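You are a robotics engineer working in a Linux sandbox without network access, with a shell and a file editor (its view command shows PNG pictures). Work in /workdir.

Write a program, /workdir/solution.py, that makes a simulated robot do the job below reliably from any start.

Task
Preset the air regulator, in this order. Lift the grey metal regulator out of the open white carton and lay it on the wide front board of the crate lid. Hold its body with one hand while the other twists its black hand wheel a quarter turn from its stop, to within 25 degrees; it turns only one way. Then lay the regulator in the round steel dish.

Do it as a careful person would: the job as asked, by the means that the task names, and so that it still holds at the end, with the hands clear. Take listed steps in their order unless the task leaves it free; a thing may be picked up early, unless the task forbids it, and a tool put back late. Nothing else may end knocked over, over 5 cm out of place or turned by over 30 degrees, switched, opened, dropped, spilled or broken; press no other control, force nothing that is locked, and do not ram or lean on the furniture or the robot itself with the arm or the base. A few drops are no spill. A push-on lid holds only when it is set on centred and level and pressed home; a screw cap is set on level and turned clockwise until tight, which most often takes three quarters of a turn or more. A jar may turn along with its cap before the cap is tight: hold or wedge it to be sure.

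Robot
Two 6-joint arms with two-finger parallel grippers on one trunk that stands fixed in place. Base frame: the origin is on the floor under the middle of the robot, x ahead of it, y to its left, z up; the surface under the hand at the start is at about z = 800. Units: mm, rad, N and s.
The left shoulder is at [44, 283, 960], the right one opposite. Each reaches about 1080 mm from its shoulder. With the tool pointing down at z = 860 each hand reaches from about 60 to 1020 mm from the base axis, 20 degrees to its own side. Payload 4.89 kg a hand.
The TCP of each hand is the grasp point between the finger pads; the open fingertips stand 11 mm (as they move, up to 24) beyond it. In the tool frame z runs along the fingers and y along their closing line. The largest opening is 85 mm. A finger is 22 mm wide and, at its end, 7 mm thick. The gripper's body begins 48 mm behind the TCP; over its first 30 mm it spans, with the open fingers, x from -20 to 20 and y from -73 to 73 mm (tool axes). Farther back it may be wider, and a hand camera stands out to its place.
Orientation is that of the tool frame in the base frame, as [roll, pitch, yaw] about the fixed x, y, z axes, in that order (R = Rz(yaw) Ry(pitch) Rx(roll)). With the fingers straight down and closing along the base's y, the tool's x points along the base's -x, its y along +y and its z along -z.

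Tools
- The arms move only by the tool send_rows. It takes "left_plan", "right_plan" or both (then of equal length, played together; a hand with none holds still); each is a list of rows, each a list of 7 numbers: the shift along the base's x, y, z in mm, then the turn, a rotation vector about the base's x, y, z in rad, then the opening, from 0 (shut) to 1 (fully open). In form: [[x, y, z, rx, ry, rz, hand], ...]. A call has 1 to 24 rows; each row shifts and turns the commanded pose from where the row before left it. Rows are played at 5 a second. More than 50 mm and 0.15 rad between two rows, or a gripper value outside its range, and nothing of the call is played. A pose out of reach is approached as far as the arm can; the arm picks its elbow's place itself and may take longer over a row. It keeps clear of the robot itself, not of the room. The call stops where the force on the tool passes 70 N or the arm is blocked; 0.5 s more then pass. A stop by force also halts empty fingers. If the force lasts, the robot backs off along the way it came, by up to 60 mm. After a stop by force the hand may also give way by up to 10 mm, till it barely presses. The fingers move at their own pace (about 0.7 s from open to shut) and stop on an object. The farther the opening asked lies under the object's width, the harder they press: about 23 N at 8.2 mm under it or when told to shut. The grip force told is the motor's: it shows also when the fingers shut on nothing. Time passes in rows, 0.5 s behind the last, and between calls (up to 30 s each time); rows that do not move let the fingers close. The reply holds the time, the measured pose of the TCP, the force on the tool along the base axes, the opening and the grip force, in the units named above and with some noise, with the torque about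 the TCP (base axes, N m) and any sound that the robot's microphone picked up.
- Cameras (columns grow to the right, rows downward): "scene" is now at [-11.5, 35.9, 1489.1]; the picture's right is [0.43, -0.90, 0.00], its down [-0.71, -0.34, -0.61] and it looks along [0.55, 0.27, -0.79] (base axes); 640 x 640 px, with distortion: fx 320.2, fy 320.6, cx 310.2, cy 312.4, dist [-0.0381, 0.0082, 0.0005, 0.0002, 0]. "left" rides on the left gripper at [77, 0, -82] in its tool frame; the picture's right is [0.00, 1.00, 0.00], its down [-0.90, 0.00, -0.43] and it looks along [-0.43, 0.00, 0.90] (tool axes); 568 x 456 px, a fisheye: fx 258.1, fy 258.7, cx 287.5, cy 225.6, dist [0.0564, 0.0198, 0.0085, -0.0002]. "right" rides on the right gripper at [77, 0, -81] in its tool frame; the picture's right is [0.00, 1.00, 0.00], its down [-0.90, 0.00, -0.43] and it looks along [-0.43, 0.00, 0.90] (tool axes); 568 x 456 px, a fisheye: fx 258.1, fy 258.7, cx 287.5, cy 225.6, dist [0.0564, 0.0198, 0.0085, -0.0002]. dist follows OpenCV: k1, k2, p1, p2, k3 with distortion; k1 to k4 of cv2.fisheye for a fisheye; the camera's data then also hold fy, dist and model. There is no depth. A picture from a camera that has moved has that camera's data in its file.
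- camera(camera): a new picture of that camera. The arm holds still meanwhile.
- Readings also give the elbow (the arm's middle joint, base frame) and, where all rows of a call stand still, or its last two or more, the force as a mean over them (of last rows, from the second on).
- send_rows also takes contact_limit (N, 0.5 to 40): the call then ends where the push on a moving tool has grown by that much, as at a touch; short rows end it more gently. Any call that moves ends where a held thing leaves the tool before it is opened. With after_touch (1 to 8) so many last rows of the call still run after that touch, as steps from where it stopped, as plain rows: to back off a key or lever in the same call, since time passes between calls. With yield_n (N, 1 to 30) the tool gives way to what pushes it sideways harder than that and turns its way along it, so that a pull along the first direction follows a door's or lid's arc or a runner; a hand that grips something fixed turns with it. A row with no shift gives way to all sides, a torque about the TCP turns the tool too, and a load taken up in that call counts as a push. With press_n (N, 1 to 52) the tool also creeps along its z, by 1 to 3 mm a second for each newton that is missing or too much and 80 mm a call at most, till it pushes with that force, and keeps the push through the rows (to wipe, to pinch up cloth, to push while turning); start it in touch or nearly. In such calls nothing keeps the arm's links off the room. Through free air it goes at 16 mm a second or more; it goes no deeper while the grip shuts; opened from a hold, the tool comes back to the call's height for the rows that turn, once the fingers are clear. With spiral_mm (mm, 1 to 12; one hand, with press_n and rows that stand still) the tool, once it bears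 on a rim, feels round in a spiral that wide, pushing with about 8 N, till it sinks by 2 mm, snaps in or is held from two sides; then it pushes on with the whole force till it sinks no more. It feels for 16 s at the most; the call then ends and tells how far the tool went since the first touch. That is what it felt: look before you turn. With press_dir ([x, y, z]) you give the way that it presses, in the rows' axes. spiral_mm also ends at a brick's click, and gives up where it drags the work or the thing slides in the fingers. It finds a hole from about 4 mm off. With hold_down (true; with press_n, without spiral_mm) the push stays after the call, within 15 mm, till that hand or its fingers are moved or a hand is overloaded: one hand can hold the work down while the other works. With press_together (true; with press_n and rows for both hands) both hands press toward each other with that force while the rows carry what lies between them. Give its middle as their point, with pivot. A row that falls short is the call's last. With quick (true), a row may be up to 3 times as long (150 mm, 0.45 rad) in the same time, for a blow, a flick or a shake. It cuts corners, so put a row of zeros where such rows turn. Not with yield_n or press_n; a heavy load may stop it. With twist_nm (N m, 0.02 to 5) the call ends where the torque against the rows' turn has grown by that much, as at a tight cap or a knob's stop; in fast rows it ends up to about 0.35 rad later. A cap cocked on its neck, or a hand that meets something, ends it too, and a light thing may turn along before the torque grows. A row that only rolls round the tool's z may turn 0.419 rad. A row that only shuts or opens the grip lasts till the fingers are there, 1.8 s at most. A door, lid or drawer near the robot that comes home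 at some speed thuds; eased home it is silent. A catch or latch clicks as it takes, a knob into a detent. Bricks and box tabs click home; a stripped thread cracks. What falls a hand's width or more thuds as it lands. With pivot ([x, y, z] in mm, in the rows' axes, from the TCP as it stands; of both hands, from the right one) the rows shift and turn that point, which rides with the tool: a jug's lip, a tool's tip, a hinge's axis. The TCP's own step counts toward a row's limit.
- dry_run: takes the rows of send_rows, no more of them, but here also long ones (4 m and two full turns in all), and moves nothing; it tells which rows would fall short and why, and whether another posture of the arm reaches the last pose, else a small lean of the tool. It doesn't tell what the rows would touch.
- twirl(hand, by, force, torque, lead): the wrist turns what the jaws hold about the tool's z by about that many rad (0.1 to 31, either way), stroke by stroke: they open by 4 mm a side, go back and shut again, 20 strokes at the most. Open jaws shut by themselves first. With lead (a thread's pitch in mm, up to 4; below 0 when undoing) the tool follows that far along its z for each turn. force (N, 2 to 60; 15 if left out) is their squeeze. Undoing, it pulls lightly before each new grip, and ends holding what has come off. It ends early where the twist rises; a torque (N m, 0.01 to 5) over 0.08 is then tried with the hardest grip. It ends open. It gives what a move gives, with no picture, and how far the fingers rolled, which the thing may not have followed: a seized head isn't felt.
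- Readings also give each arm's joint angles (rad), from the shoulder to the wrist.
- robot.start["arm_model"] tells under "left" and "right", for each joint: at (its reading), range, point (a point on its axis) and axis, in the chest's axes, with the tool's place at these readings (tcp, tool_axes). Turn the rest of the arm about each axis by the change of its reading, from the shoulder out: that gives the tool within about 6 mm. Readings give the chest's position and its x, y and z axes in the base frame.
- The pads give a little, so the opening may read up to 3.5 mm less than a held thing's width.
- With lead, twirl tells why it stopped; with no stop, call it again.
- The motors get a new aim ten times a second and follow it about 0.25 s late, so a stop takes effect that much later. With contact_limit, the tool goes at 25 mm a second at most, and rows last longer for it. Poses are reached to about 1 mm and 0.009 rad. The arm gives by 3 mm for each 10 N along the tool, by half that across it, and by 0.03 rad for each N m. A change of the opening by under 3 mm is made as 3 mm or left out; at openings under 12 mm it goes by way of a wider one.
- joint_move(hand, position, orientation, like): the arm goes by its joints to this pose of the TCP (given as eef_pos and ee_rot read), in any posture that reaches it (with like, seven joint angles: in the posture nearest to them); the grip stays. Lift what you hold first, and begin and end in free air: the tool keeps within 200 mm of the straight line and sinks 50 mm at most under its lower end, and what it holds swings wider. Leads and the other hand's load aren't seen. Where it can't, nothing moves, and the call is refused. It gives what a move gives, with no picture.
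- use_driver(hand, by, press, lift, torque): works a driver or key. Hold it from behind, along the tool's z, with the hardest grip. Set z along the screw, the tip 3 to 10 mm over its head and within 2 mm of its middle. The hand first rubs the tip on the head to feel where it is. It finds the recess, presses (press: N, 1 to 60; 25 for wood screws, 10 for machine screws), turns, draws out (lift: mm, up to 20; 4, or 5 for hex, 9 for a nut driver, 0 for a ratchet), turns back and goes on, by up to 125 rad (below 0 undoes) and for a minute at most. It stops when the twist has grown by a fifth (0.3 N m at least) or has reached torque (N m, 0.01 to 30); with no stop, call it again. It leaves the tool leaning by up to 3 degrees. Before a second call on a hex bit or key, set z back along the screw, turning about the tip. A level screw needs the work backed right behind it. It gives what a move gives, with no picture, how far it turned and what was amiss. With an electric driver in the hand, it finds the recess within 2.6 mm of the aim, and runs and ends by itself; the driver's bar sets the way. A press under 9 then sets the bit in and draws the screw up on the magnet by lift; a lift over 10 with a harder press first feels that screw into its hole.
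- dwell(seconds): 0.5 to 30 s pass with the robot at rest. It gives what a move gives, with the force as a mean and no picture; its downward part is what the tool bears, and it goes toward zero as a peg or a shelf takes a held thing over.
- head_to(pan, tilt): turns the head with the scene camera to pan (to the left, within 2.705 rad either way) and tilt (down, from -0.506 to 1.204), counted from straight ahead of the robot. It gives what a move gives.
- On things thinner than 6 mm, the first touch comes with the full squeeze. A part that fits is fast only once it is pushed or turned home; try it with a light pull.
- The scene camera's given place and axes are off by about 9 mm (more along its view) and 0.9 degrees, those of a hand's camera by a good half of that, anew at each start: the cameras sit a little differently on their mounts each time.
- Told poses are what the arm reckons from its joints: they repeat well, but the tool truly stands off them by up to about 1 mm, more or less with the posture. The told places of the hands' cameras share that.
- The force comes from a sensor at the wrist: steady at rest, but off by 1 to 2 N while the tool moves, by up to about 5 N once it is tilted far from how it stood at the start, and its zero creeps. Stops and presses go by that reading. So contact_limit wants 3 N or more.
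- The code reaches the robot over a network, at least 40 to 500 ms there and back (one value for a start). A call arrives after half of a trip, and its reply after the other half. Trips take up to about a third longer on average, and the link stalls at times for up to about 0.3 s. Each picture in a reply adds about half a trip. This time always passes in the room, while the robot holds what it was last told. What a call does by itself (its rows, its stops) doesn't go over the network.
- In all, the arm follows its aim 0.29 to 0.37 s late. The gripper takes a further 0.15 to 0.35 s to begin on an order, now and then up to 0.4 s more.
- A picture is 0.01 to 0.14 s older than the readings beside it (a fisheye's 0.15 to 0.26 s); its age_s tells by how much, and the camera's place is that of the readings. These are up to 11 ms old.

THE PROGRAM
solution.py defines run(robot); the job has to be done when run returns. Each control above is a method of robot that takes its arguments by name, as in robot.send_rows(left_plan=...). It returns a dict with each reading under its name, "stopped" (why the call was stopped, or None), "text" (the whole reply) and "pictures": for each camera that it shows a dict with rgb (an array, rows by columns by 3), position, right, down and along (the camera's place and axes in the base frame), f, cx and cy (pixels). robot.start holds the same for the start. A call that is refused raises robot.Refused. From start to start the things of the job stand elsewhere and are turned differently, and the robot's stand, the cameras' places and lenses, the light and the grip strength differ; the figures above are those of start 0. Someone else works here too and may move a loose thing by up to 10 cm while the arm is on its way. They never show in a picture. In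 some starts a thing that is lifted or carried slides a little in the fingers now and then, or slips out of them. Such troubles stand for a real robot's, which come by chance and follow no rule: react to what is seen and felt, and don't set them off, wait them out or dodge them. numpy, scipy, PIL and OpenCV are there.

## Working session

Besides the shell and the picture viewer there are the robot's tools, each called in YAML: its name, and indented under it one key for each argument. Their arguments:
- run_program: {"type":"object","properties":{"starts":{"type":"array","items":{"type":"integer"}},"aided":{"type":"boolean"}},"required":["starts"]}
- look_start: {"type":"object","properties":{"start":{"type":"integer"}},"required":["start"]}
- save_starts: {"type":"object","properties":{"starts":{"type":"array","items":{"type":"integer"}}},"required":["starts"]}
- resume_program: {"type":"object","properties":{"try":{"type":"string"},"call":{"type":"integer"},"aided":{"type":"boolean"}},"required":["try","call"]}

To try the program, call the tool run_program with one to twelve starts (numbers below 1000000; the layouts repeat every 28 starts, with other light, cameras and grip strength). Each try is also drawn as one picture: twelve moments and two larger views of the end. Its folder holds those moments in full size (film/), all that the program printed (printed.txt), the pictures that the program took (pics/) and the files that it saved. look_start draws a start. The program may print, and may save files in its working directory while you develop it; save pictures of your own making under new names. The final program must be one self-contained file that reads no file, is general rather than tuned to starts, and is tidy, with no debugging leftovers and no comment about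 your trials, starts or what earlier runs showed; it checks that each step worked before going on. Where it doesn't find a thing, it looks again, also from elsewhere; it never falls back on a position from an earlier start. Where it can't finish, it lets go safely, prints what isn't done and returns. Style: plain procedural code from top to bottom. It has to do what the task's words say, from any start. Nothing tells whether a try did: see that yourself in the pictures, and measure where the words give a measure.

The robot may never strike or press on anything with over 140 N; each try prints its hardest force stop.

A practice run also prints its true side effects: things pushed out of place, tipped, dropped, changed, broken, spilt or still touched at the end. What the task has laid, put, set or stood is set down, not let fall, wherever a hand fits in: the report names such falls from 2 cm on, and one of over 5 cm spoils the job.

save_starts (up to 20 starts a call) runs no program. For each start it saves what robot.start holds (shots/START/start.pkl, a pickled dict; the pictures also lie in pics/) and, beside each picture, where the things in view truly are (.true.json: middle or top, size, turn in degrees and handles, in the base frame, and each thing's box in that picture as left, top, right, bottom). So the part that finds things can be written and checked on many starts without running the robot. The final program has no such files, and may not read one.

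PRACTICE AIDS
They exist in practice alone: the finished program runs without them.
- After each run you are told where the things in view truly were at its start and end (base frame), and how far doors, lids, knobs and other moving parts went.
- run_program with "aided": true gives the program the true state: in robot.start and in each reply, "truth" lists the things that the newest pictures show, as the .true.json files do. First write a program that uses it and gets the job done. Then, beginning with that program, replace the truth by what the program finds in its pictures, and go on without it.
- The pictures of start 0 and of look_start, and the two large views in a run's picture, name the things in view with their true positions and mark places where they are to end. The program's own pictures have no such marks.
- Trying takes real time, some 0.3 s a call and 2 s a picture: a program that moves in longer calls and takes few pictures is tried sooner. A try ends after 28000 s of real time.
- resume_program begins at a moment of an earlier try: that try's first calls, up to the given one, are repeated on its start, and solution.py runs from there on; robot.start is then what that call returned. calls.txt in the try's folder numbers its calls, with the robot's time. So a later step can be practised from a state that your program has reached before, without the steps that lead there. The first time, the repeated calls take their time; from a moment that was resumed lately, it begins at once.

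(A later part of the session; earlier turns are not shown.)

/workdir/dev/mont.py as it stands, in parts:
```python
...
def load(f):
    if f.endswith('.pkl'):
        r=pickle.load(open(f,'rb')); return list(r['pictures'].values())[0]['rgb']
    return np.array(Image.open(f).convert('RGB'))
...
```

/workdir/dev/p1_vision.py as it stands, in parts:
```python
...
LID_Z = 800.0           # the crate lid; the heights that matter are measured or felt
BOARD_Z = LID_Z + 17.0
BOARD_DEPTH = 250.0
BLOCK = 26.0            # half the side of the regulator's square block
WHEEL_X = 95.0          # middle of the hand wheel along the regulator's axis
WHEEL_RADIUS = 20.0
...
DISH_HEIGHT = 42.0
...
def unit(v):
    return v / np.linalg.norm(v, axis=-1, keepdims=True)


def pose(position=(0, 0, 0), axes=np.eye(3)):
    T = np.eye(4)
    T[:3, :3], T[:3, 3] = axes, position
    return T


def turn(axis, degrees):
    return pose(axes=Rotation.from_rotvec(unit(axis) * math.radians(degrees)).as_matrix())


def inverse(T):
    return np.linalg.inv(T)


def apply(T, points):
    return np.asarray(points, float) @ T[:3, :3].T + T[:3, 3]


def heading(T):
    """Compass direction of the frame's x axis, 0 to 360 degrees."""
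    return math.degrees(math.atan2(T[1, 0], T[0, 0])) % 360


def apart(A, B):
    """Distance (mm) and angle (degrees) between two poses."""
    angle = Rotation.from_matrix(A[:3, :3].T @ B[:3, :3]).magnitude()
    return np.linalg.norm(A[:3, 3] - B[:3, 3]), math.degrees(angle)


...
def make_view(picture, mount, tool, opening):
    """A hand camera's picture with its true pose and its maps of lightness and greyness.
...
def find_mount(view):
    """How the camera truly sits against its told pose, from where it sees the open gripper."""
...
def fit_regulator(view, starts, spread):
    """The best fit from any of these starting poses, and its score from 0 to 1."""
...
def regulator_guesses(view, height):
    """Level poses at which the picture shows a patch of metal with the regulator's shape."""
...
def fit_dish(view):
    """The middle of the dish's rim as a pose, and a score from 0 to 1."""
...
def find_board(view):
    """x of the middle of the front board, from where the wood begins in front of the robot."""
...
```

View /workdir/view/a.png

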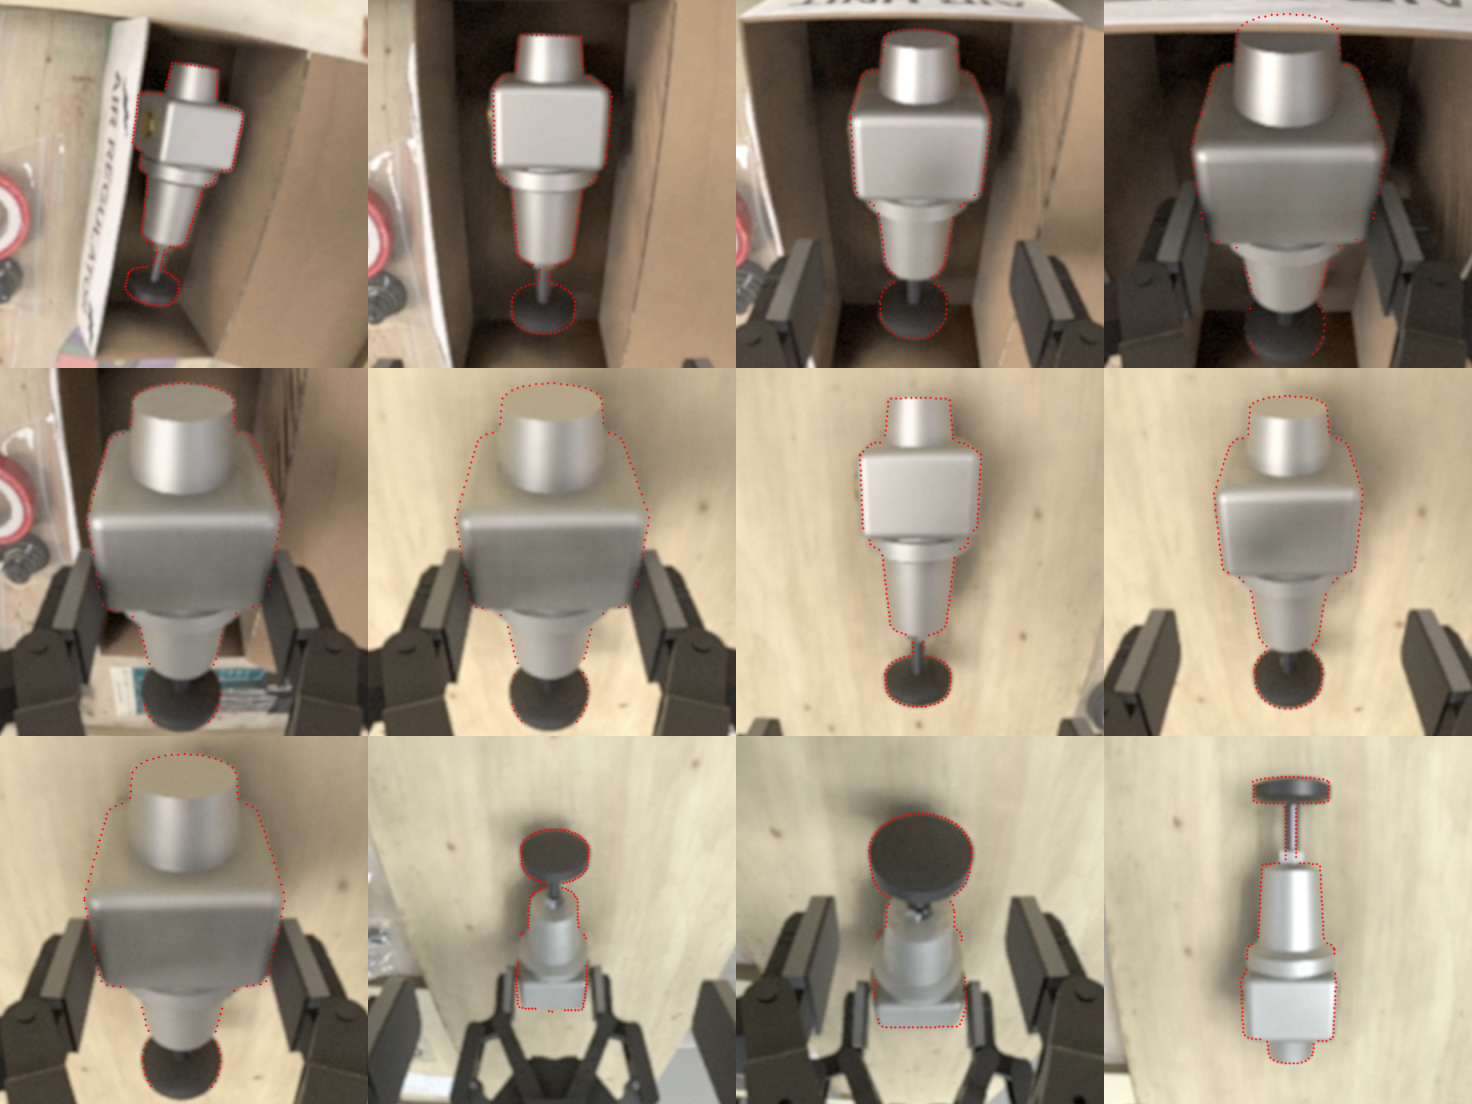

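```bash
cd /workdir; cat > dev/p2_motion.py <<'E'


# ---------------------------------------------------------------- moving the arms

HANDS = ("left", "right")
SIDE = {"left": 1, "right": -1}
WRIST_BEHIND_TCP = 242.0
WRIST_LINK = 100.0
ARM_OFFSET = 134.0      # of the wrist, sideways from the arm's upright axis
FULL_STRETCH = 811.0    # upper arm and forearm, a little short of straight

state = {}              # newest readings; each hand's commanded pose, opening and camera mount


def remember(reply):
    state["now"] = reply
    return reply


def tool_pose(hand):
    now = state["now"]
    return pose(now[hand + "_eef_pos"], Rotation.from_euler("xyz", now[hand + "_ee_rot"]).as_matrix())


def width(hand):
    return state["now"][hand + "_width"]


def pointing_down(camera_heading):
    """Fingers straight down, with the hand's camera standing out in this compass direction."""
    return turn(Z, camera_heading) @ turn(X, 180)


def stretch(hand, T):
    """The distance that upper arm and forearm must span for this tool pose."""
    wrist = apply(T, -WRIST_BEHIND_TCP * Z) - state["shoulder"][hand]
    swing = math.atan2(wrist[1], wrist[0])
    swing += SIDE[hand] * math.asin(min(1.0, ARM_OFFSET / math.hypot(*wrist[:2])))
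    hinge = np.array([-math.sin(swing), math.cos(swing), 0])
    span = wrist - WRIST_LINK * unit(np.cross(T[:3, 2], hinge))
    return np.linalg.norm(span - hinge * (span @ hinge))


def leaned(hand, T, about=None):
    """The pose, leaned toward the shoulder by as little as brings it within reach."""
    about = pose(T[:3, 3] if about is None else about)
    axis = np.cross(T[:3, 3] - state["shoulder"][hand], Z)
    for degrees in np.arange(0, 45, 0.25):
        result = about @ turn(axis, degrees) @ inverse(about) @ T
        if stretch(hand, result) < FULL_STRETCH:
            break
    return result


def raised(T, height):
    return pose(height * Z) @ T


def move(robot, hand, *way, opening=None, step=40.0, **limits):
    """Go through the poses in straight lines. True if the last one was reached without a stop."""
    if opening is not None:
        state["opening"][hand] = opening
    rows, here = [], state["aim"][hand]
    for goal in way:
        shift = goal[:3, 3] - here[:3, 3]
        spin = Rotation.from_matrix(goal[:3, :3] @ here[:3, :3].T).as_rotvec()
        count = max(1, math.ceil(np.linalg.norm(shift) / step), math.ceil(np.linalg.norm(spin) / 0.12))
        rows += [[*(shift / count).tolist(), *(spin / count).tolist(), state["opening"][hand] / 85]] * count
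        here = goal
    for first in range(0, len(rows), 24):
        reply = remember(robot.send_rows(**{hand + "_plan": rows[first:first + 24]}, **limits))
        if reply["stopped"]:
            break
    distance, angle = apart(tool_pose(hand), here)
    reached = not reply["stopped"] and distance < 6 and angle < 3
    state["aim"][hand] = here if reached else tool_pose(hand)
    return reached


def travel(robot, hand, goal, clear_z, **options):
    """Rise to the height `clear_z`, cross over and come down to the goal.

    The wrist turns the way round that never points the camera away from the robot, where its
    last joint ends.
    """
    start, way = state["aim"][hand], []
    if start[2, 3] < clear_z - 1:
        way.append(leaned(hand, raised(start, clear_z - start[2, 3])))
    over = leaned(hand, raised(goal, max(0.0, clear_z - goal[2, 3])))
    if abs(heading(goal) - heading(start)) > 120:
        middle = ((way[0] if way else start)[:3, 3] + over[:3, 3]) / 2
        way.append(leaned(hand, pose(middle) @ pointing_down((heading(goal) + heading(start)) / 2)))
    way += [over, goal] if goal[2, 3] < clear_z - 1 else [goal]
    return move(robot, hand, *way, **options)


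def set_fingers(robot, hand, opening):
    """Open or shut the fingers (mm) and give the width at which they came to rest."""
    move(robot, hand, state["aim"][hand], opening=opening)
    return width(hand)


def withdraw(robot, hand, distance=70.0):
    """Draw the hand straight back along its fingers."""
    return move(robot, hand, leaned(hand, state["aim"][hand] @ pose(-distance * Z)), step=20)


def park(robot, hand, beside=0.0):
    """Take the hand up and out to its own side, clear of the other hand's work at y = `beside`."""
    y = SIDE[hand] * max(330.0, SIDE[hand] * beside + 320.0)
    return travel(robot, hand, pose((480, y, 1040)) @ pointing_down(180 - 90 * SIDE[hand]), 1000, opening=85)


def look(robot, hand):
    remember(robot.dwell(seconds=0.5))
    picture = robot.camera(camera=hand)["pictures"][hand]
    return make_view(picture, state["mount"][hand], tool_pose(hand), width(hand))


def look_at(robot, hand, point, height):
    """Hold the hand that high over the point, its camera on the outer side, and take a picture."""
    T = pose(point) @ pointing_down(180 - 90 * SIDE[hand]) @ pose((-35, 0, -height))
    travel(robot, hand, leaned(hand, T, about=point), 960, opening=85)
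    return look(robot, hand)


# ---------------------------------------------------------------- finding things

SURE = 0.42             # the least score at which a fit counts as found


def survey(robot):
    """Calibrate both hand cameras and find the front board and the dish."""
    calibrated, board, dish = set(), None, None
    for x, y, z in ((500, 220, 1080), (420, 180, 1000), (560, 420, 1080), (440, 480, 1040)):
        for hand in HANDS:
            travel(robot, hand, pose((x, SIDE[hand] * y, z)) @ pointing_down(180), 1000, opening=85)
            view = look(robot, hand)
            if hand not in calibrated:
                mount, support = find_mount(view)
                if support < 0.7:
                    continue
                calibrated.add(hand)
                state["mount"][hand] = mount
                view["camera"] = view["camera"] @ mount
            board = board or find_board(view)
            rim, score = fit_dish(view)
            if score > (dish[1] if dish else SURE):
                dish = (rim, score)
        if len(calibrated) == 2 and board and dish:
            return board, dish[0]
    return None, None


def settle_level(view, T):
    """Fit again as lying flat, if the regulator nearly does: that pins its height down better."""
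    level = pose(T[:3, 3]) @ turn(Z, heading(T))
    if abs(T[2, 0]) > 0.09 or abs(T[2, 1]) > 0.17:
        return T
    return fit_regulator(view, [level], (5, 5, 5, 0.01, 0.01, 3))[0]


def see_regulator(view, expected=None):
    """The regulator's pose in this picture, or None."""
    T, score = None, 0.0
    if expected is not None:
        T, score = fit_regulator(view, [expected], (6, 6, 6, 6, 5, 5))
    if score < SURE + 0.15:
        guesses = regulator_guesses(view, BOARD_Z + BLOCK - 5) + ([] if T is None else [T])
        if guesses:
            T, score = fit_regulator(view, guesses, (10, 10, 12, 12, 8, 8))
    return settle_level(view, T) if score > SURE else None


def find_regulator(robot, hand, places):
    """Look at one place after the other until the regulator is seen."""
    for x, y in places:
        T = see_regulator(look_at(robot, hand, np.array([x, y, BOARD_Z + BLOCK]), 190))
        if T is not None:
            return T
    return None


def around(point, radius=130.0):
    return [(point[0] + radius * i, point[1] + radius * j) for i, j in ((0, 0), (0, 1), (0, -1), (-1, 0), (1, 0))]


# ---------------------------------------------------------------- grasping and setting down

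def body_grasp(regulator, in_carton, lean=0.0):
    """The tool in the regulator's frame, across the block near the centre of weight.

    In the carton the knuckles must stay over its edge, and the fingertips over the ports.
    """
    cap_side = 90 <= (heading(regulator) + 180) % 360 + 25 and (heading(regulator) + 180) % 360 <= 245
    place = (-8, 0, 31) if in_carton else (1, 0, 13)
    return pose(place) @ turn(Y, -lean) @ pointing_down(180 if cap_side else 0)


def reach_for(robot, hand, regulator, grasp, opening):
    """Bring the open fingers round the regulator, aiming anew from just above it.

    Returns its pose as last seen, or None if it has gone or the way down is blocked.
    """
    hover = 80.0 - grasp[2, 3]
    clear_z = regulator[2, 3] + 120
    for _ in range(4):
        if not travel(robot, hand, leaned(hand, raised(regulator @ grasp, hover)), clear_z, opening=opening):
            return None
        seen = see_regulator(look(robot, hand), regulator)
        if seen is None or apart(seen, regulator)[0] > 20:
            return None
        distance, angle = apart(seen @ grasp, regulator @ grasp)
        regulator, clear_z = seen, 0.0
        if distance < 4 and angle < 3:
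            break
    else:
        return None
    goal = regulator @ grasp
    way = [leaned(hand, raised(goal, height)) for height in (hover - 3, hover / 2, 0)]
    if not move(robot, hand, *way, step=5, contact_limit=6) and apart(tool_pose(hand), way[-1])[0] > 4:
        withdraw(robot, hand)
        return None
    return regulator


def grip_body(robot, hand, regulator, in_carton, lean=0.0):
    """Shut the hand on the regulator's block. Returns the regulator in the tool frame, or None."""
    opening = 61 if in_carton else 72
    regulator = reach_for(robot, hand, regulator, body_grasp(regulator, in_carton, lean), opening)
    if regulator is None:
        return None
    if abs(set_fingers(robot, hand, 0) - 2 * BLOCK) > 3.5:
        set_fingers(robot, hand, opening)
        withdraw(robot, hand)
        return None
    held = inverse(tool_pose(hand)) @ regulator
    across = np.sign(held[1, 1]) * Y
    along = unit(held[:3, 0] * [1, 0, 1])
    return pose(held[:3, 3] * [1, 0, 1], np.column_stack([along, across, np.cross(along, across)]))


def holding(hand):
    return width(hand) > 2 * BLOCK - 6


def check_hold(view, held):
    """Where the regulator now sits in the fingers (tool frame): it may have slid or tipped."""
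    expected = view["tool"] @ held
    starts = [expected @ pose((x, 0, z)) @ turn(Y, tip) for x, z, tip in
              ((0, 0, 0), (8, 0, 0), (-8, 0, 0), (0, -8, 0), (0, -3, 12), (0, -3, -12))]
    T, score = fit_regulator(view, starts, (8, 1, 8, 0.5, 10, 0.5))
    return inverse(view["tool"]) @ T if score > SURE - 0.1 else held


def set_down(robot, hand, goal):
    """Lower the tool to the goal until the load is borne, let go and draw back."""
    if not move(robot, hand, leaned(hand, raised(goal, 10)), step=5, contact_limit=4):
        if not holding(hand) or tool_pose(hand)[2, 3] > goal[2, 3] + 14:
            return False
    elif move(robot, hand, leaned(hand, raised(goal, -15)), step=2, contact_limit=4) or not holding(hand):
        return False
    set_fingers(robot, hand, 68)
    withdraw(robot, hand)
    return True


# ---------------------------------------------------------------- the three steps

def work_spot(board, dish):
    """The regulator's pose in the middle of the board, wheel to the right, well off the dish."""
    y = max(90.0, dish[1, 3] + 300) if dish[1, 3] < 90 else min(90.0, dish[1, 3] - 260)
    return pose((board, y, BOARD_Z + BLOCK)) @ turn(Z, 270)


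def lay_on_board(robot, places, spot, board):
    """Fetch the regulator with the left hand and lay it at the spot. True once it lies there."""
    carton = None
    for _ in range(8):
        regulator = find_regulator(robot, "left", places)
        if regulator is None:
            return False
        places = around(regulator[:3, 3])[:1] + places
        in_carton = regulator[0, 3] > board + BOARD_DEPTH / 2
        held = grip_body(robot, "left", regulator, in_carton)
        if held is None:
            continue
        start = state["aim"]["left"]
        lift = [leaned("left", raised(start, height)) for height in (12, 40, 88)]
        over = raised(spot, 55) @ inverse(held)
        if move(robot, "left", *lift, step=15) and travel(robot, "left", over, start[2, 3] + 88, step=30):
            held = check_hold(look(robot, "left"), held)
            goal = spot @ inverse(held)
            if holding("left") and move(robot, "left", raised(goal, 40)) and set_down(robot, "left", goal):
                return True
        let_go(robot, "left")
        places = around(tool_pose("left")[:3, 3]) + places
    return False


def let_go(robot, hand):
    """Open the hand without dropping anything: what it still holds is lowered to rest first."""
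    remember(robot.dwell(seconds=1.0))
    if holding(hand) and state["opening"][hand] == 0:
        here = state["aim"][hand]
        move(robot, hand, raised(here, min(0.0, LID_Z + 20 - here[2, 3])), step=3, contact_limit=4)
    set_fingers(robot, hand, 62)
    withdraw(robot, hand, 50)


def wheel_grasp(regulator, roll, back=0.0):
    """The tool across the wheel's rim, leaning away from the body and rolled about the wheel's axis."""
    return (regulator @ pose(WHEEL_X * X) @ turn(-X, roll) @ turn(Y, 20)
            @ pose((15 + back) * Z) @ pointing_down(0))


def twist_wheel(robot, regulator, turned):
    """Turn the wheel on to a quarter turn, in short strokes that keep the fingers off the board.

    Angles count clockwise as seen from the wheel's end. Returns the angle reached.
    """
    def roll_now():
        fingers = inverse(regulator)[:3, :3] @ tool_pose("right")[:3, 1]
        return math.degrees(math.atan2(fingers[2], -fingers[1]))

    def roll_to(roll, **limits):
        arc = np.linspace(roll_now(), roll, 7)[1:]
        return move(robot, "right", *[wheel_grasp(regulator, a) for a in arc], **limits)

    if not travel(robot, "right", wheel_grasp(regulator, 0, 45), regulator[2, 3] + 130, opening=54):
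        return turned
    seen, score = fit_regulator(look(robot, "right"), [regulator], (4, 2, 1.5, 0.1, 0.5, 1.5))
    if score < SURE - 0.1 or apart(seen, regulator)[0] > 10:
        return turned
    regulator = seen
    way = wheel_grasp(regulator, 0, 42), wheel_grasp(regulator, 0)
    if not move(robot, "right", *way, step=5, contact_limit=6):
        return turned
    sense = -1 if turned < 0 else 1
    for _ in range(8):
        stroke = sense * min(31.0, 90 - abs(turned))
        if abs(stroke) < 4 or not roll_to(-stroke / 2):
            break
        if abs(set_fingers(robot, "right", 0) - 2 * WHEEL_RADIUS) > 4 or not holding("left"):
            break
        before = roll_now()
        free = roll_to(stroke / 2, twist_nm=0.45)
        if abs(width("right") - 2 * WHEEL_RADIUS) > 4:
            break
        turned += roll_now() - before
        set_fingers(robot, "right", 54)
        if not free and abs(turned) < 20:
            sense, turned = -sense, 0.0
    set_fingers(robot, "right", 54)
    roll_to(0)
    return turned


def preset_wheel(robot, spot, board):
    """Hold the body on the board with the left hand and turn the wheel with the right."""
    turned, places = 0.0, around(spot[:3, 3])
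    for _ in range(8):
        regulator = find_regulator(robot, "left", places)
        if regulator is None:
            return None
        places = around(regulator[:3, 3])
        handy = (abs(regulator[0, 3] - board) < 105 and abs(heading(regulator) - 270) < 40
                 and regulator[2, 2] > 0.99 and abs(regulator[2, 3] - BOARD_Z - BLOCK) < 10)
        if not handy:
            if not lay_on_board(robot, places, spot, board):
                return None
            places = around(spot[:3, 3])
            continue
        held = grip_body(robot, "left", regulator, False, lean=10)
        if held is None:
            continue
        regulator = tool_pose("left") @ held
        turned = twist_wheel(robot, regulator, turned)
        withdraw(robot, "right")
        park(robot, "right", regulator[1, 3])
        set_fingers(robot, "left", 68)
        withdraw(robot, "left")
        if abs(abs(turned) - 90) < 8:
            return regulator
    return None


def find_dish(robot, hand, places):
    for x, y in places:
        rim, score = fit_dish(look_at(robot, hand, np.array([x, y, BOARD_Z]), 220))
        if score > SURE:
            return rim
    return None


def resting_in(dish):
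    """The regulator is longer than the dish: its block lies on the floor, its stem on the rim."""
    return pose(dish[:3, 3]) @ turn(Z, 270) @ pose((3, 0, 33.5 - DISH_HEIGHT)) @ turn(Y, -9)


def lay_in_dish(robot, regulator, dish):
    """Carry the regulator to the dish with the hand that reaches both best. True once it lies in it."""
    hand = min(HANDS, key=lambda h: max(np.linalg.norm(T[:3, 3] - state["shoulder"][h]) for T in (regulator, dish)))
    other = HANDS[1 - HANDS.index(hand)]
    park(robot, other, SIDE[other] * max(SIDE[other] * T[1, 3] for T in (regulator, dish)))
    places = around(regulator[:3, 3])
    for _ in range(8):
        regulator = find_regulator(robot, hand, places)
        if regulator is None:
            return False
        places = around(regulator[:3, 3])
        if np.linalg.norm((regulator - dish)[:2, 3]) < 140:
            dish = find_dish(robot, hand, around(dish[:3, 3]))
            if dish is None:
                return False
            offset = (regulator - dish)[:3, 3]
            if np.linalg.norm(offset[:2]) < 25 and offset[2] < 5:
                return True
        held = grip_body(robot, hand, regulator, False)
        if held is None:
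            continue
        laid = False
        for _ in range(4):
            over = leaned(hand, raised(resting_in(dish), 55) @ inverse(held))
            if not travel(robot, hand, over, over[2, 3], step=25) or not holding(hand):
                break
            view = look(robot, hand)
            held = check_hold(view, held)
            rim, score = fit_dish(view)
            if score < SURE - 0.15:
                break
            moved, dish = np.linalg.norm((rim - dish)[:2, 3]), rim
            if moved < 4:
                goal = resting_in(dish) @ inverse(held)
                laid = move(robot, hand, leaned(hand, raised(goal, 50))) and set_down(robot, hand, goal)
                break
        if not laid:
            let_go(robot, hand)
        places = around(tool_pose(hand)[:3, 3]) + places
    return False


def do_job(robot):
    """Returns None, or the part of the job that is not done."""
    board, dish = survey(robot)
    if board is None:
        return "the board or the dish was not found, so nothing is done"
    spot = work_spot(board, dish)
    park(robot, "right", spot[1, 3])
    places = [(board + behind, y) for behind in (400, 220, 0) for y in (200, 0, 400)]
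    if not lay_on_board(robot, places, spot, board):
        return "the regulator is not on the board, its wheel is not turned and it is not in the dish"
    regulator = preset_wheel(robot, spot, board)
    if regulator is None:
        return "the wheel is not at a quarter turn and the regulator is not in the dish"
    if not lay_in_dish(robot, regulator, dish):
        return "the regulator is not in the dish"
    return None


def run(robot):
    remember(robot.start)
    chest = np.array(robot.start["chest position"], float)
    state["shoulder"] = {h: chest + robot.start["arm_model"][h]["point"][0] for h in HANDS}
    state["aim"] = {h: tool_pose(h) for h in HANDS}
    state["opening"] = {h: 85 for h in HANDS}
    state["mount"] = {h: np.eye(4) for h in HANDS}
    try:
        undone = do_job(robot)
    except robot.Refused as refusal:
        undone = f"the job is unfinished, as a call was refused ({refusal})"
    for hand in HANDS:
        if state["opening"][hand] == 0:
            let_go(robot, hand)
    print("Not done: " + undone if undone else "Done: the regulator is preset and lies in the dish.")
E
cat > dev/log.py <<'E'


# ================= dev logging (not part of the final program)
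import pickle as _pk, functools as _ft
np.set_printoptions(suppress=True, precision=1, linewidth=200)
_L = {'n': 0, 'T': {}, 'calls': 0}
class _Logged:
    def __init__(s, robot): s.r = robot; s.start = robot.start; s.Refused = robot.Refused
    def __getattr__(s, name):
        def call(**kw):
            r = getattr(s.r, name)(**kw); _L['calls'] += 1
            if name == 'camera':
                _L['n'] += 1
                d = dict(r); d['state'] = {k: v for k, v in state['now'].items() if k not in ('pictures', 'arm_model', 'truth')}
                d['mount'] = state['mount'][kw['camera']]; d['stack'] = list(_L['stack'])
                _pk.dump(d, open('p%02d.pkl' % _L['n'], 'wb'))
                _L['T'] = {t['name']: t for t in r.get('truth', [])}
            else:
                extra = [l for l in r['text'].split('\n') if 'sound' in l.lower() or 'heard' in l.lower()]
                if r['stopped'] or extra:
                    h = 'left' if 'left_plan' in kw else 'right'
                    print('   #%d t=%.1f %s STOP %s' % (_L['calls'], r['t'], h, str(r['stopped'])[:95]), r[h + '_eef_pos'], 'F', r[h + '_force'], 'w', r[h + '_width'], extra)
            return r
        return call
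def _true():
    t = _L['T'].get('air regulator'); w = _L['T'].get('regulator hand wheel')
    if not t: return None
    c = np.array(t['centre']); a = math.radians(t['yaw']); x = np.array([math.cos(a), math.sin(a), 0])
    if w: x = unit(-unit(np.array(w['axis'])) + 2 * unit(np.array(w['centre']) - c))
    y = unit(np.cross(Z, x)); return pose(c, np.column_stack([x, y, np.cross(x, y)]))
def _err(A, B):
    D = inverse(A) @ B; return np.r_[D[:3, 3], np.degrees(Rotation.from_matrix(D[:3, :3]).as_rotvec())]
def _desc(T):
    if T is None: return 'None'
    s = '%s h%.0f p%.0f r%.0f' % (T[:3, 3].round(0), heading(T), math.degrees(math.asin(T[2, 0])), math.degrees(math.asin(T[2, 1])))
    Tt = _true(); w = _L['T'].get('regulator hand wheel')
    return s + (' err %s' % _err(Tt, T) if Tt is not None else '') + (' wheel %.0f' % w['now'] if w else '')
_L['stack'] = []
def _wrap(name, report):
    f = globals()[name]
    @_ft.wraps(f)
    def g(*a, **k):
        _L['stack'].append(name)
        try: out = f(*a, **k)
        finally: _L['stack'].pop()
        s = report(out, *a, **k)
        if s: print('#%d p%02d %s: %s' % (_L['calls'], _L['n'], name, s))
        return out
    globals()[name] = g
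def _fr(o, *a, **k):
    _L['score'] = max(_L.get('score', 0), 0) * 0 + o[1]
    return None if _L['stack'][-1] in ('see_regulator', 'check_hold') else '%.2f %s' % (o[1], _desc(o[0]))
def _fd(o, *a, **k):
    t = _L['T'].get('parts dish')
    return '%.2f %s' % (o[1], o[0][:3, 3].round(0)) + (' err %s' % (o[0][:3, 3] - np.array(t['top']) - 28 * Z) if t else '')
_wrap('fit_regulator', _fr); _wrap('fit_dish', _fd)
_wrap('see_regulator', lambda o, *a, **k: '%.2f %s' % (_L.get('score', 0), _desc(o)))
_wrap('check_hold', lambda o, v, h: '%.2f %s slid %s' % (_L['score'], _desc(v['tool'] @ o), _err(h, o)))
_wrap('find_mount', lambda o, *a: '%.2f %s' % (o[1], _err(np.eye(4), o[0])))
_wrap('find_board', lambda o, *a: '%s true %s' % (o, _L['T'].get('front lid board', {}).get('top')))
_wrap('set_fingers', lambda o, r, h, op: op == 0 and '%s w %.1f F %s' % (h, o, state['now'][h + '_force']))
_wrap('move', lambda o, r, h, *w, **k: not o and not state['now']['stopped'] and 'NOT REACHED %s %s off %.1f %.1f %s' % (h, w[-1][:3, 3], *apart(tool_pose(h), w[-1]), state['now'][h + '_joint angles']))
for _n in ('grip_body', 'set_down', 'lay_on_board', 'preset_wheel', 'lay_in_dish', 'reach_for'):
    _wrap(_n, lambda o, *a, **k: (o is None or o is False) and 'FAILED')
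_wrap('twist_wheel', lambda o, *a, **k: 'turned %.1f' % o)
_wrap('let_go', lambda o, *a, **k: 'done')
for _n in ('survey', 'find_regulator', 'find_dish'): _wrap(_n, lambda o, *a, **k: None)
_run = run
def run(robot): _run(_Logged(robot))
E
cat > mk.sh <<'E'
#!/bin/bash
cd /workdir
if [ "$1" = final ]; then cat dev/p1_vision.py dev/p2_motion.py > solution.py; else cat dev/p1_vision.py dev/p2_motion.py dev/log.py $1 > solution.py; fi
python3 -c "import ast;ast.parse(open('solution.py').read())"
E
chmod +x mk.sh; ./mk.sh; python3 - <<'E'
import json,glob
T={}
for f in glob.glob('shots/0/pics/*.true.json'):
    for t in json.load(open(f))['things']: T[t['name']]=t
import pickle
for f in glob.glob('runs/005_start0/*.pkl'):
    for t in pickle.load(open(f,'rb')).get('truth',[]): T[t['name']]=t
L=sorted([(t.get('foot_top_z',[0,t.get('top_z',0)])[1],n,t.get('centre'),t.get('size')) for n,t in T.items()],reverse=True)[:9]
for l in L: print(l)
E
```

```text
(874.0, 'regulator carton', [844.0, 119.0, 837.0], [210.0, 102.0, 74.0])
(873.0, 'big parts bag', [682.0, 73.0, 811.0], None)
(869.0, 'air regulator', [444.0, 130.0, 843.0], [125.0, 58.0, 52.0])
(859.0, 'steel parts dish', [459.0, -208.0, 838.0], [150.0, 146.0, 42.0])
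(847.0, 'chevron seal set', [648.0, 69.0, 821.0], [43.0, 43.0, 28.0])
(834.0, 'rod seal bag', [646.0, -113.0, 805.0], None)
(829.0, 'valve parts bag', [663.0, 181.0, 805.0], None)
(829.0, 'rubber spring cap', [738.0, 34.0, 826.0], [20.0, 20.0, 6.0])
(825.0, 'push-in elbow', [739.0, -167.0, 812.0], [41.0, 24.0, 47.0])
```

run_program:
  starts: [0]
  aided: true

```text
start 0: the program ran to its end; ended at 110 s after 95 calls; force stops 0; side effects: none; picture: runs/006_start0/film.png
truly, at the start (base frame, mm): air regulator middle [851.0, 141.0, 828.0], turned -88.0 degrees; front lid board top [415.0, -30.0, 817.0], turned -90.0 degrees; regulator hand wheel middle [854.0, 46.0, 828.0], turned to -0.0 degrees (shut 0.0, open 2160.0); parts dish top [459.0, -208.0, 831.0], turned -25.0 degrees; 14 mm O-ring middle [664.0, -230.0, 802.0], turned -90.0 degrees; o-ring bag middle [644.0, -215.0, 804.0]; 14 mm O-ring middle [677.0, -223.0, 803.0], turned -90.0 degrees; 14 mm O-ring middle [664.0, -215.0, 802.0], turned -90.0 degrees; small o-ring bag middle [670.0, -215.0, 802.0]; steel hex nipple middle [732.0, -219.0, 810.0], turned 88.0 degrees; 45 mm O-ring middle [624.0, -204.0, 808.0], turned -90.0 degrees; 53 mm O-ring middle [616.0, -217.0, 804.0], turned -90.0 degrees; 9 x 16 x 3.5 mm stem seal middle [622.0, -209.0, 803.0], turned -90.0 degrees; flat flange gasket middle [616.0, -215.0, 801.0], turned -90.0 degrees; grey wiper ring middle [635.0, 202.0, 805.0], turned -90.0 degrees; push-in elbow middle [739.0, -167.0, 812.0], turned 177.0 degrees
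truly, at the end (base frame, mm): air regulator middle [852.0, 141.0, 828.0], turned -88.0 degrees; front lid board top [415.0, -30.0, 817.0], turned -90.0 degrees; regulator hand wheel middle [855.0, 46.0, 828.0], turned to 0.0 degrees (shut 0.0, open 2160.0); parts dish top [459.0, -208.0, 831.0], turned -25.0 degrees; carton lid middle [941.0, 121.0, 903.0], turned to 150.0 degrees (shut 0.0, open 150.0); regulator carton middle [845.0, 119.0, 837.0], turned -88.0 degrees; regulator adjusting screw middle [854.0, 66.0, 828.0], slid to 0.0 (shut 0.0, open 8.0); thread tape middle [723.0, 88.0, 809.0], turned -90.0 degrees; rubber spring cap middle [738.0, 34.0, 826.0], turned -148.0 degrees; check valve middle [738.0, 34.0, 811.0], turned -148.0 degrees; big parts bag middle [682.0, 73.0, 811.0]; chevron seal set middle [668.0, 108.0, 814.0], turned -90.0 degrees; rubber valve poppet middle [711.0, 23.0, 805.0], turned -90.0 degrees; steel parts dish middle [459.0, -208.0, 838.0], turned -25.0 degrees; valve parts bag middle [663.0, 181.0, 805.0]; chevron seal set middle [678.0, 32.0, 822.0], turned 135.0 degrees
truly, parts that move: regulator hand wheel turns from 0 (shut) to 2160 (open) degrees: -0 at the start, -0 to -0 on the way, 0 at the end; carton lid turns from 0 (shut) to 150 (open) degrees: 150 at the start, 150 to 150 on the way, 150 at the end; regulator adjusting screw slides from 0 (shut) to 8 (open) mm: -0 at the start, -0 to -0 on the way, 0 at the end
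p0 r0 err [ 3.9  1.2 -5.4  0.  -0.  -0.4] wheel 0
   #50 t=59.8 left STOP stopped in row 7 (left hand): the force on the tool changed by as much as was asked; the comman [852.3, 145.2, 888.9] F [-2.0, -0.5, 1.7] w 61.2 []
#51 p14 reach_for: FAILED
#51 p14 grip_body: FAILED
#54 p15 see_regulator: 0.78 [852. 141. 824.] h271 p0 r0 err [ 0.   0.4 -3.6  0.  -0.   0.1] wheel 0
#57 p16 see_regulator: 0.61 [852. 136. 822.] h271 p0 r0 err [ 5.1  0.2 -6.1  0.  -0.   0. ] wheel 0
#60 p17 see_regulator: 0.63 [852. 137. 823.] h271 p0 r-0 err [ 4.1  0.2 -5.3 -0.  -0.  -0. ] wheel 0
   #61 t=72.0 left STOP stopped in row 6 (left hand): the force on the tool changed by as much as was asked; the comman [852.6, 144.7, 889.3] F [-0.9, -0.7, 1.4] w 61.2 []
#62 p17 reach_for: FAILED
#62 p17 grip_body: FAILED
#65 p18 see_regulator: 0.79 [852. 141. 824.] h271 p0 r-0 err [ 0.2  0.2 -4.3 -0.  -0.   0.1] wheel 0
#68 p19 see_regulator: 0.63 [852. 136. 822.] h271 p0 r-0 err [ 4.6  0.3 -5.8 -0.  -0.  -0. ] wheel 0
#71 p20 see_regulator: 0.61 [853. 137. 822.] h271 p0 r0 err [ 3.6  0.5 -5.6  0.  -0.  -0.1] wheel 0
   #72 t=84.2 left STOP stopped in row 6 (left hand): the force on the tool changed by as much as was asked; the comman [853.2, 145.7, 889.4] F [-2.0, -0.1, 1.3] w 61.2 []
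#73 p20 reach_for: FAILED
#73 p20 grip_body: FAILED
#76 p21 see_regulator: 0.77 [852. 141. 824.] h271 p0 r-0 err [ 0.3  0.5 -3.8 -0.  -0.   0. ] wheel 0
#79 p22 see_regulator: 0.57 [852. 136. 822.] h271 p0 r0 err [ 5.1  0.1 -6.4  0.  -0.  -0. ] wheel 0
#82 p23 see_regulator: 0.61 [853. 137. 822.] h271 p0 r-0 err [ 4.2  0.4 -5.6 -0.  -0.  -0.1] wheel 0
   #83 t=96.3 left STOP stopped in row 7 (left hand): the force on the tool changed by as much as was asked; the comman [851.5, 144.2, 885.4] F [-2.4, -0.2, 1.2] w 61.2 []
#84 p23 reach_for: FAILED
#84 p23 grip_body: FAILED
#87 p24 see_regulator: 0.77 [853. 141. 824.] h271 p0 r0 err [ 0.2  0.7 -3.7  0.  -0.  -0.3] wheel 0
#90 p25 see_regulator: 0.59 [853. 136. 822.] h271 p0 r0 err [ 4.7  0.7 -5.8  0.  -0.  -0.5] wheel 0
#93 p26 see_regulator: 0.64 [853. 136. 822.] h271 p0 r0 err [ 4.7  0.6 -5.5  0.  -0.  -0.4] wheel 0
   #94 t=108.4 left STOP stopped in row 6 (left hand): the force on the tool changed by as much as was asked; the comman [852.7, 145.6, 889.0] F [-0.4, -0.5, 0.8] w 61.2 []
#95 p26 reach_for: FAILED
#95 p26 grip_body: FAILED
#95 p26 lay_on_board: FAILED
Not done: the regulator is not on the board, its wheel is not turned and it is not in the dish
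```

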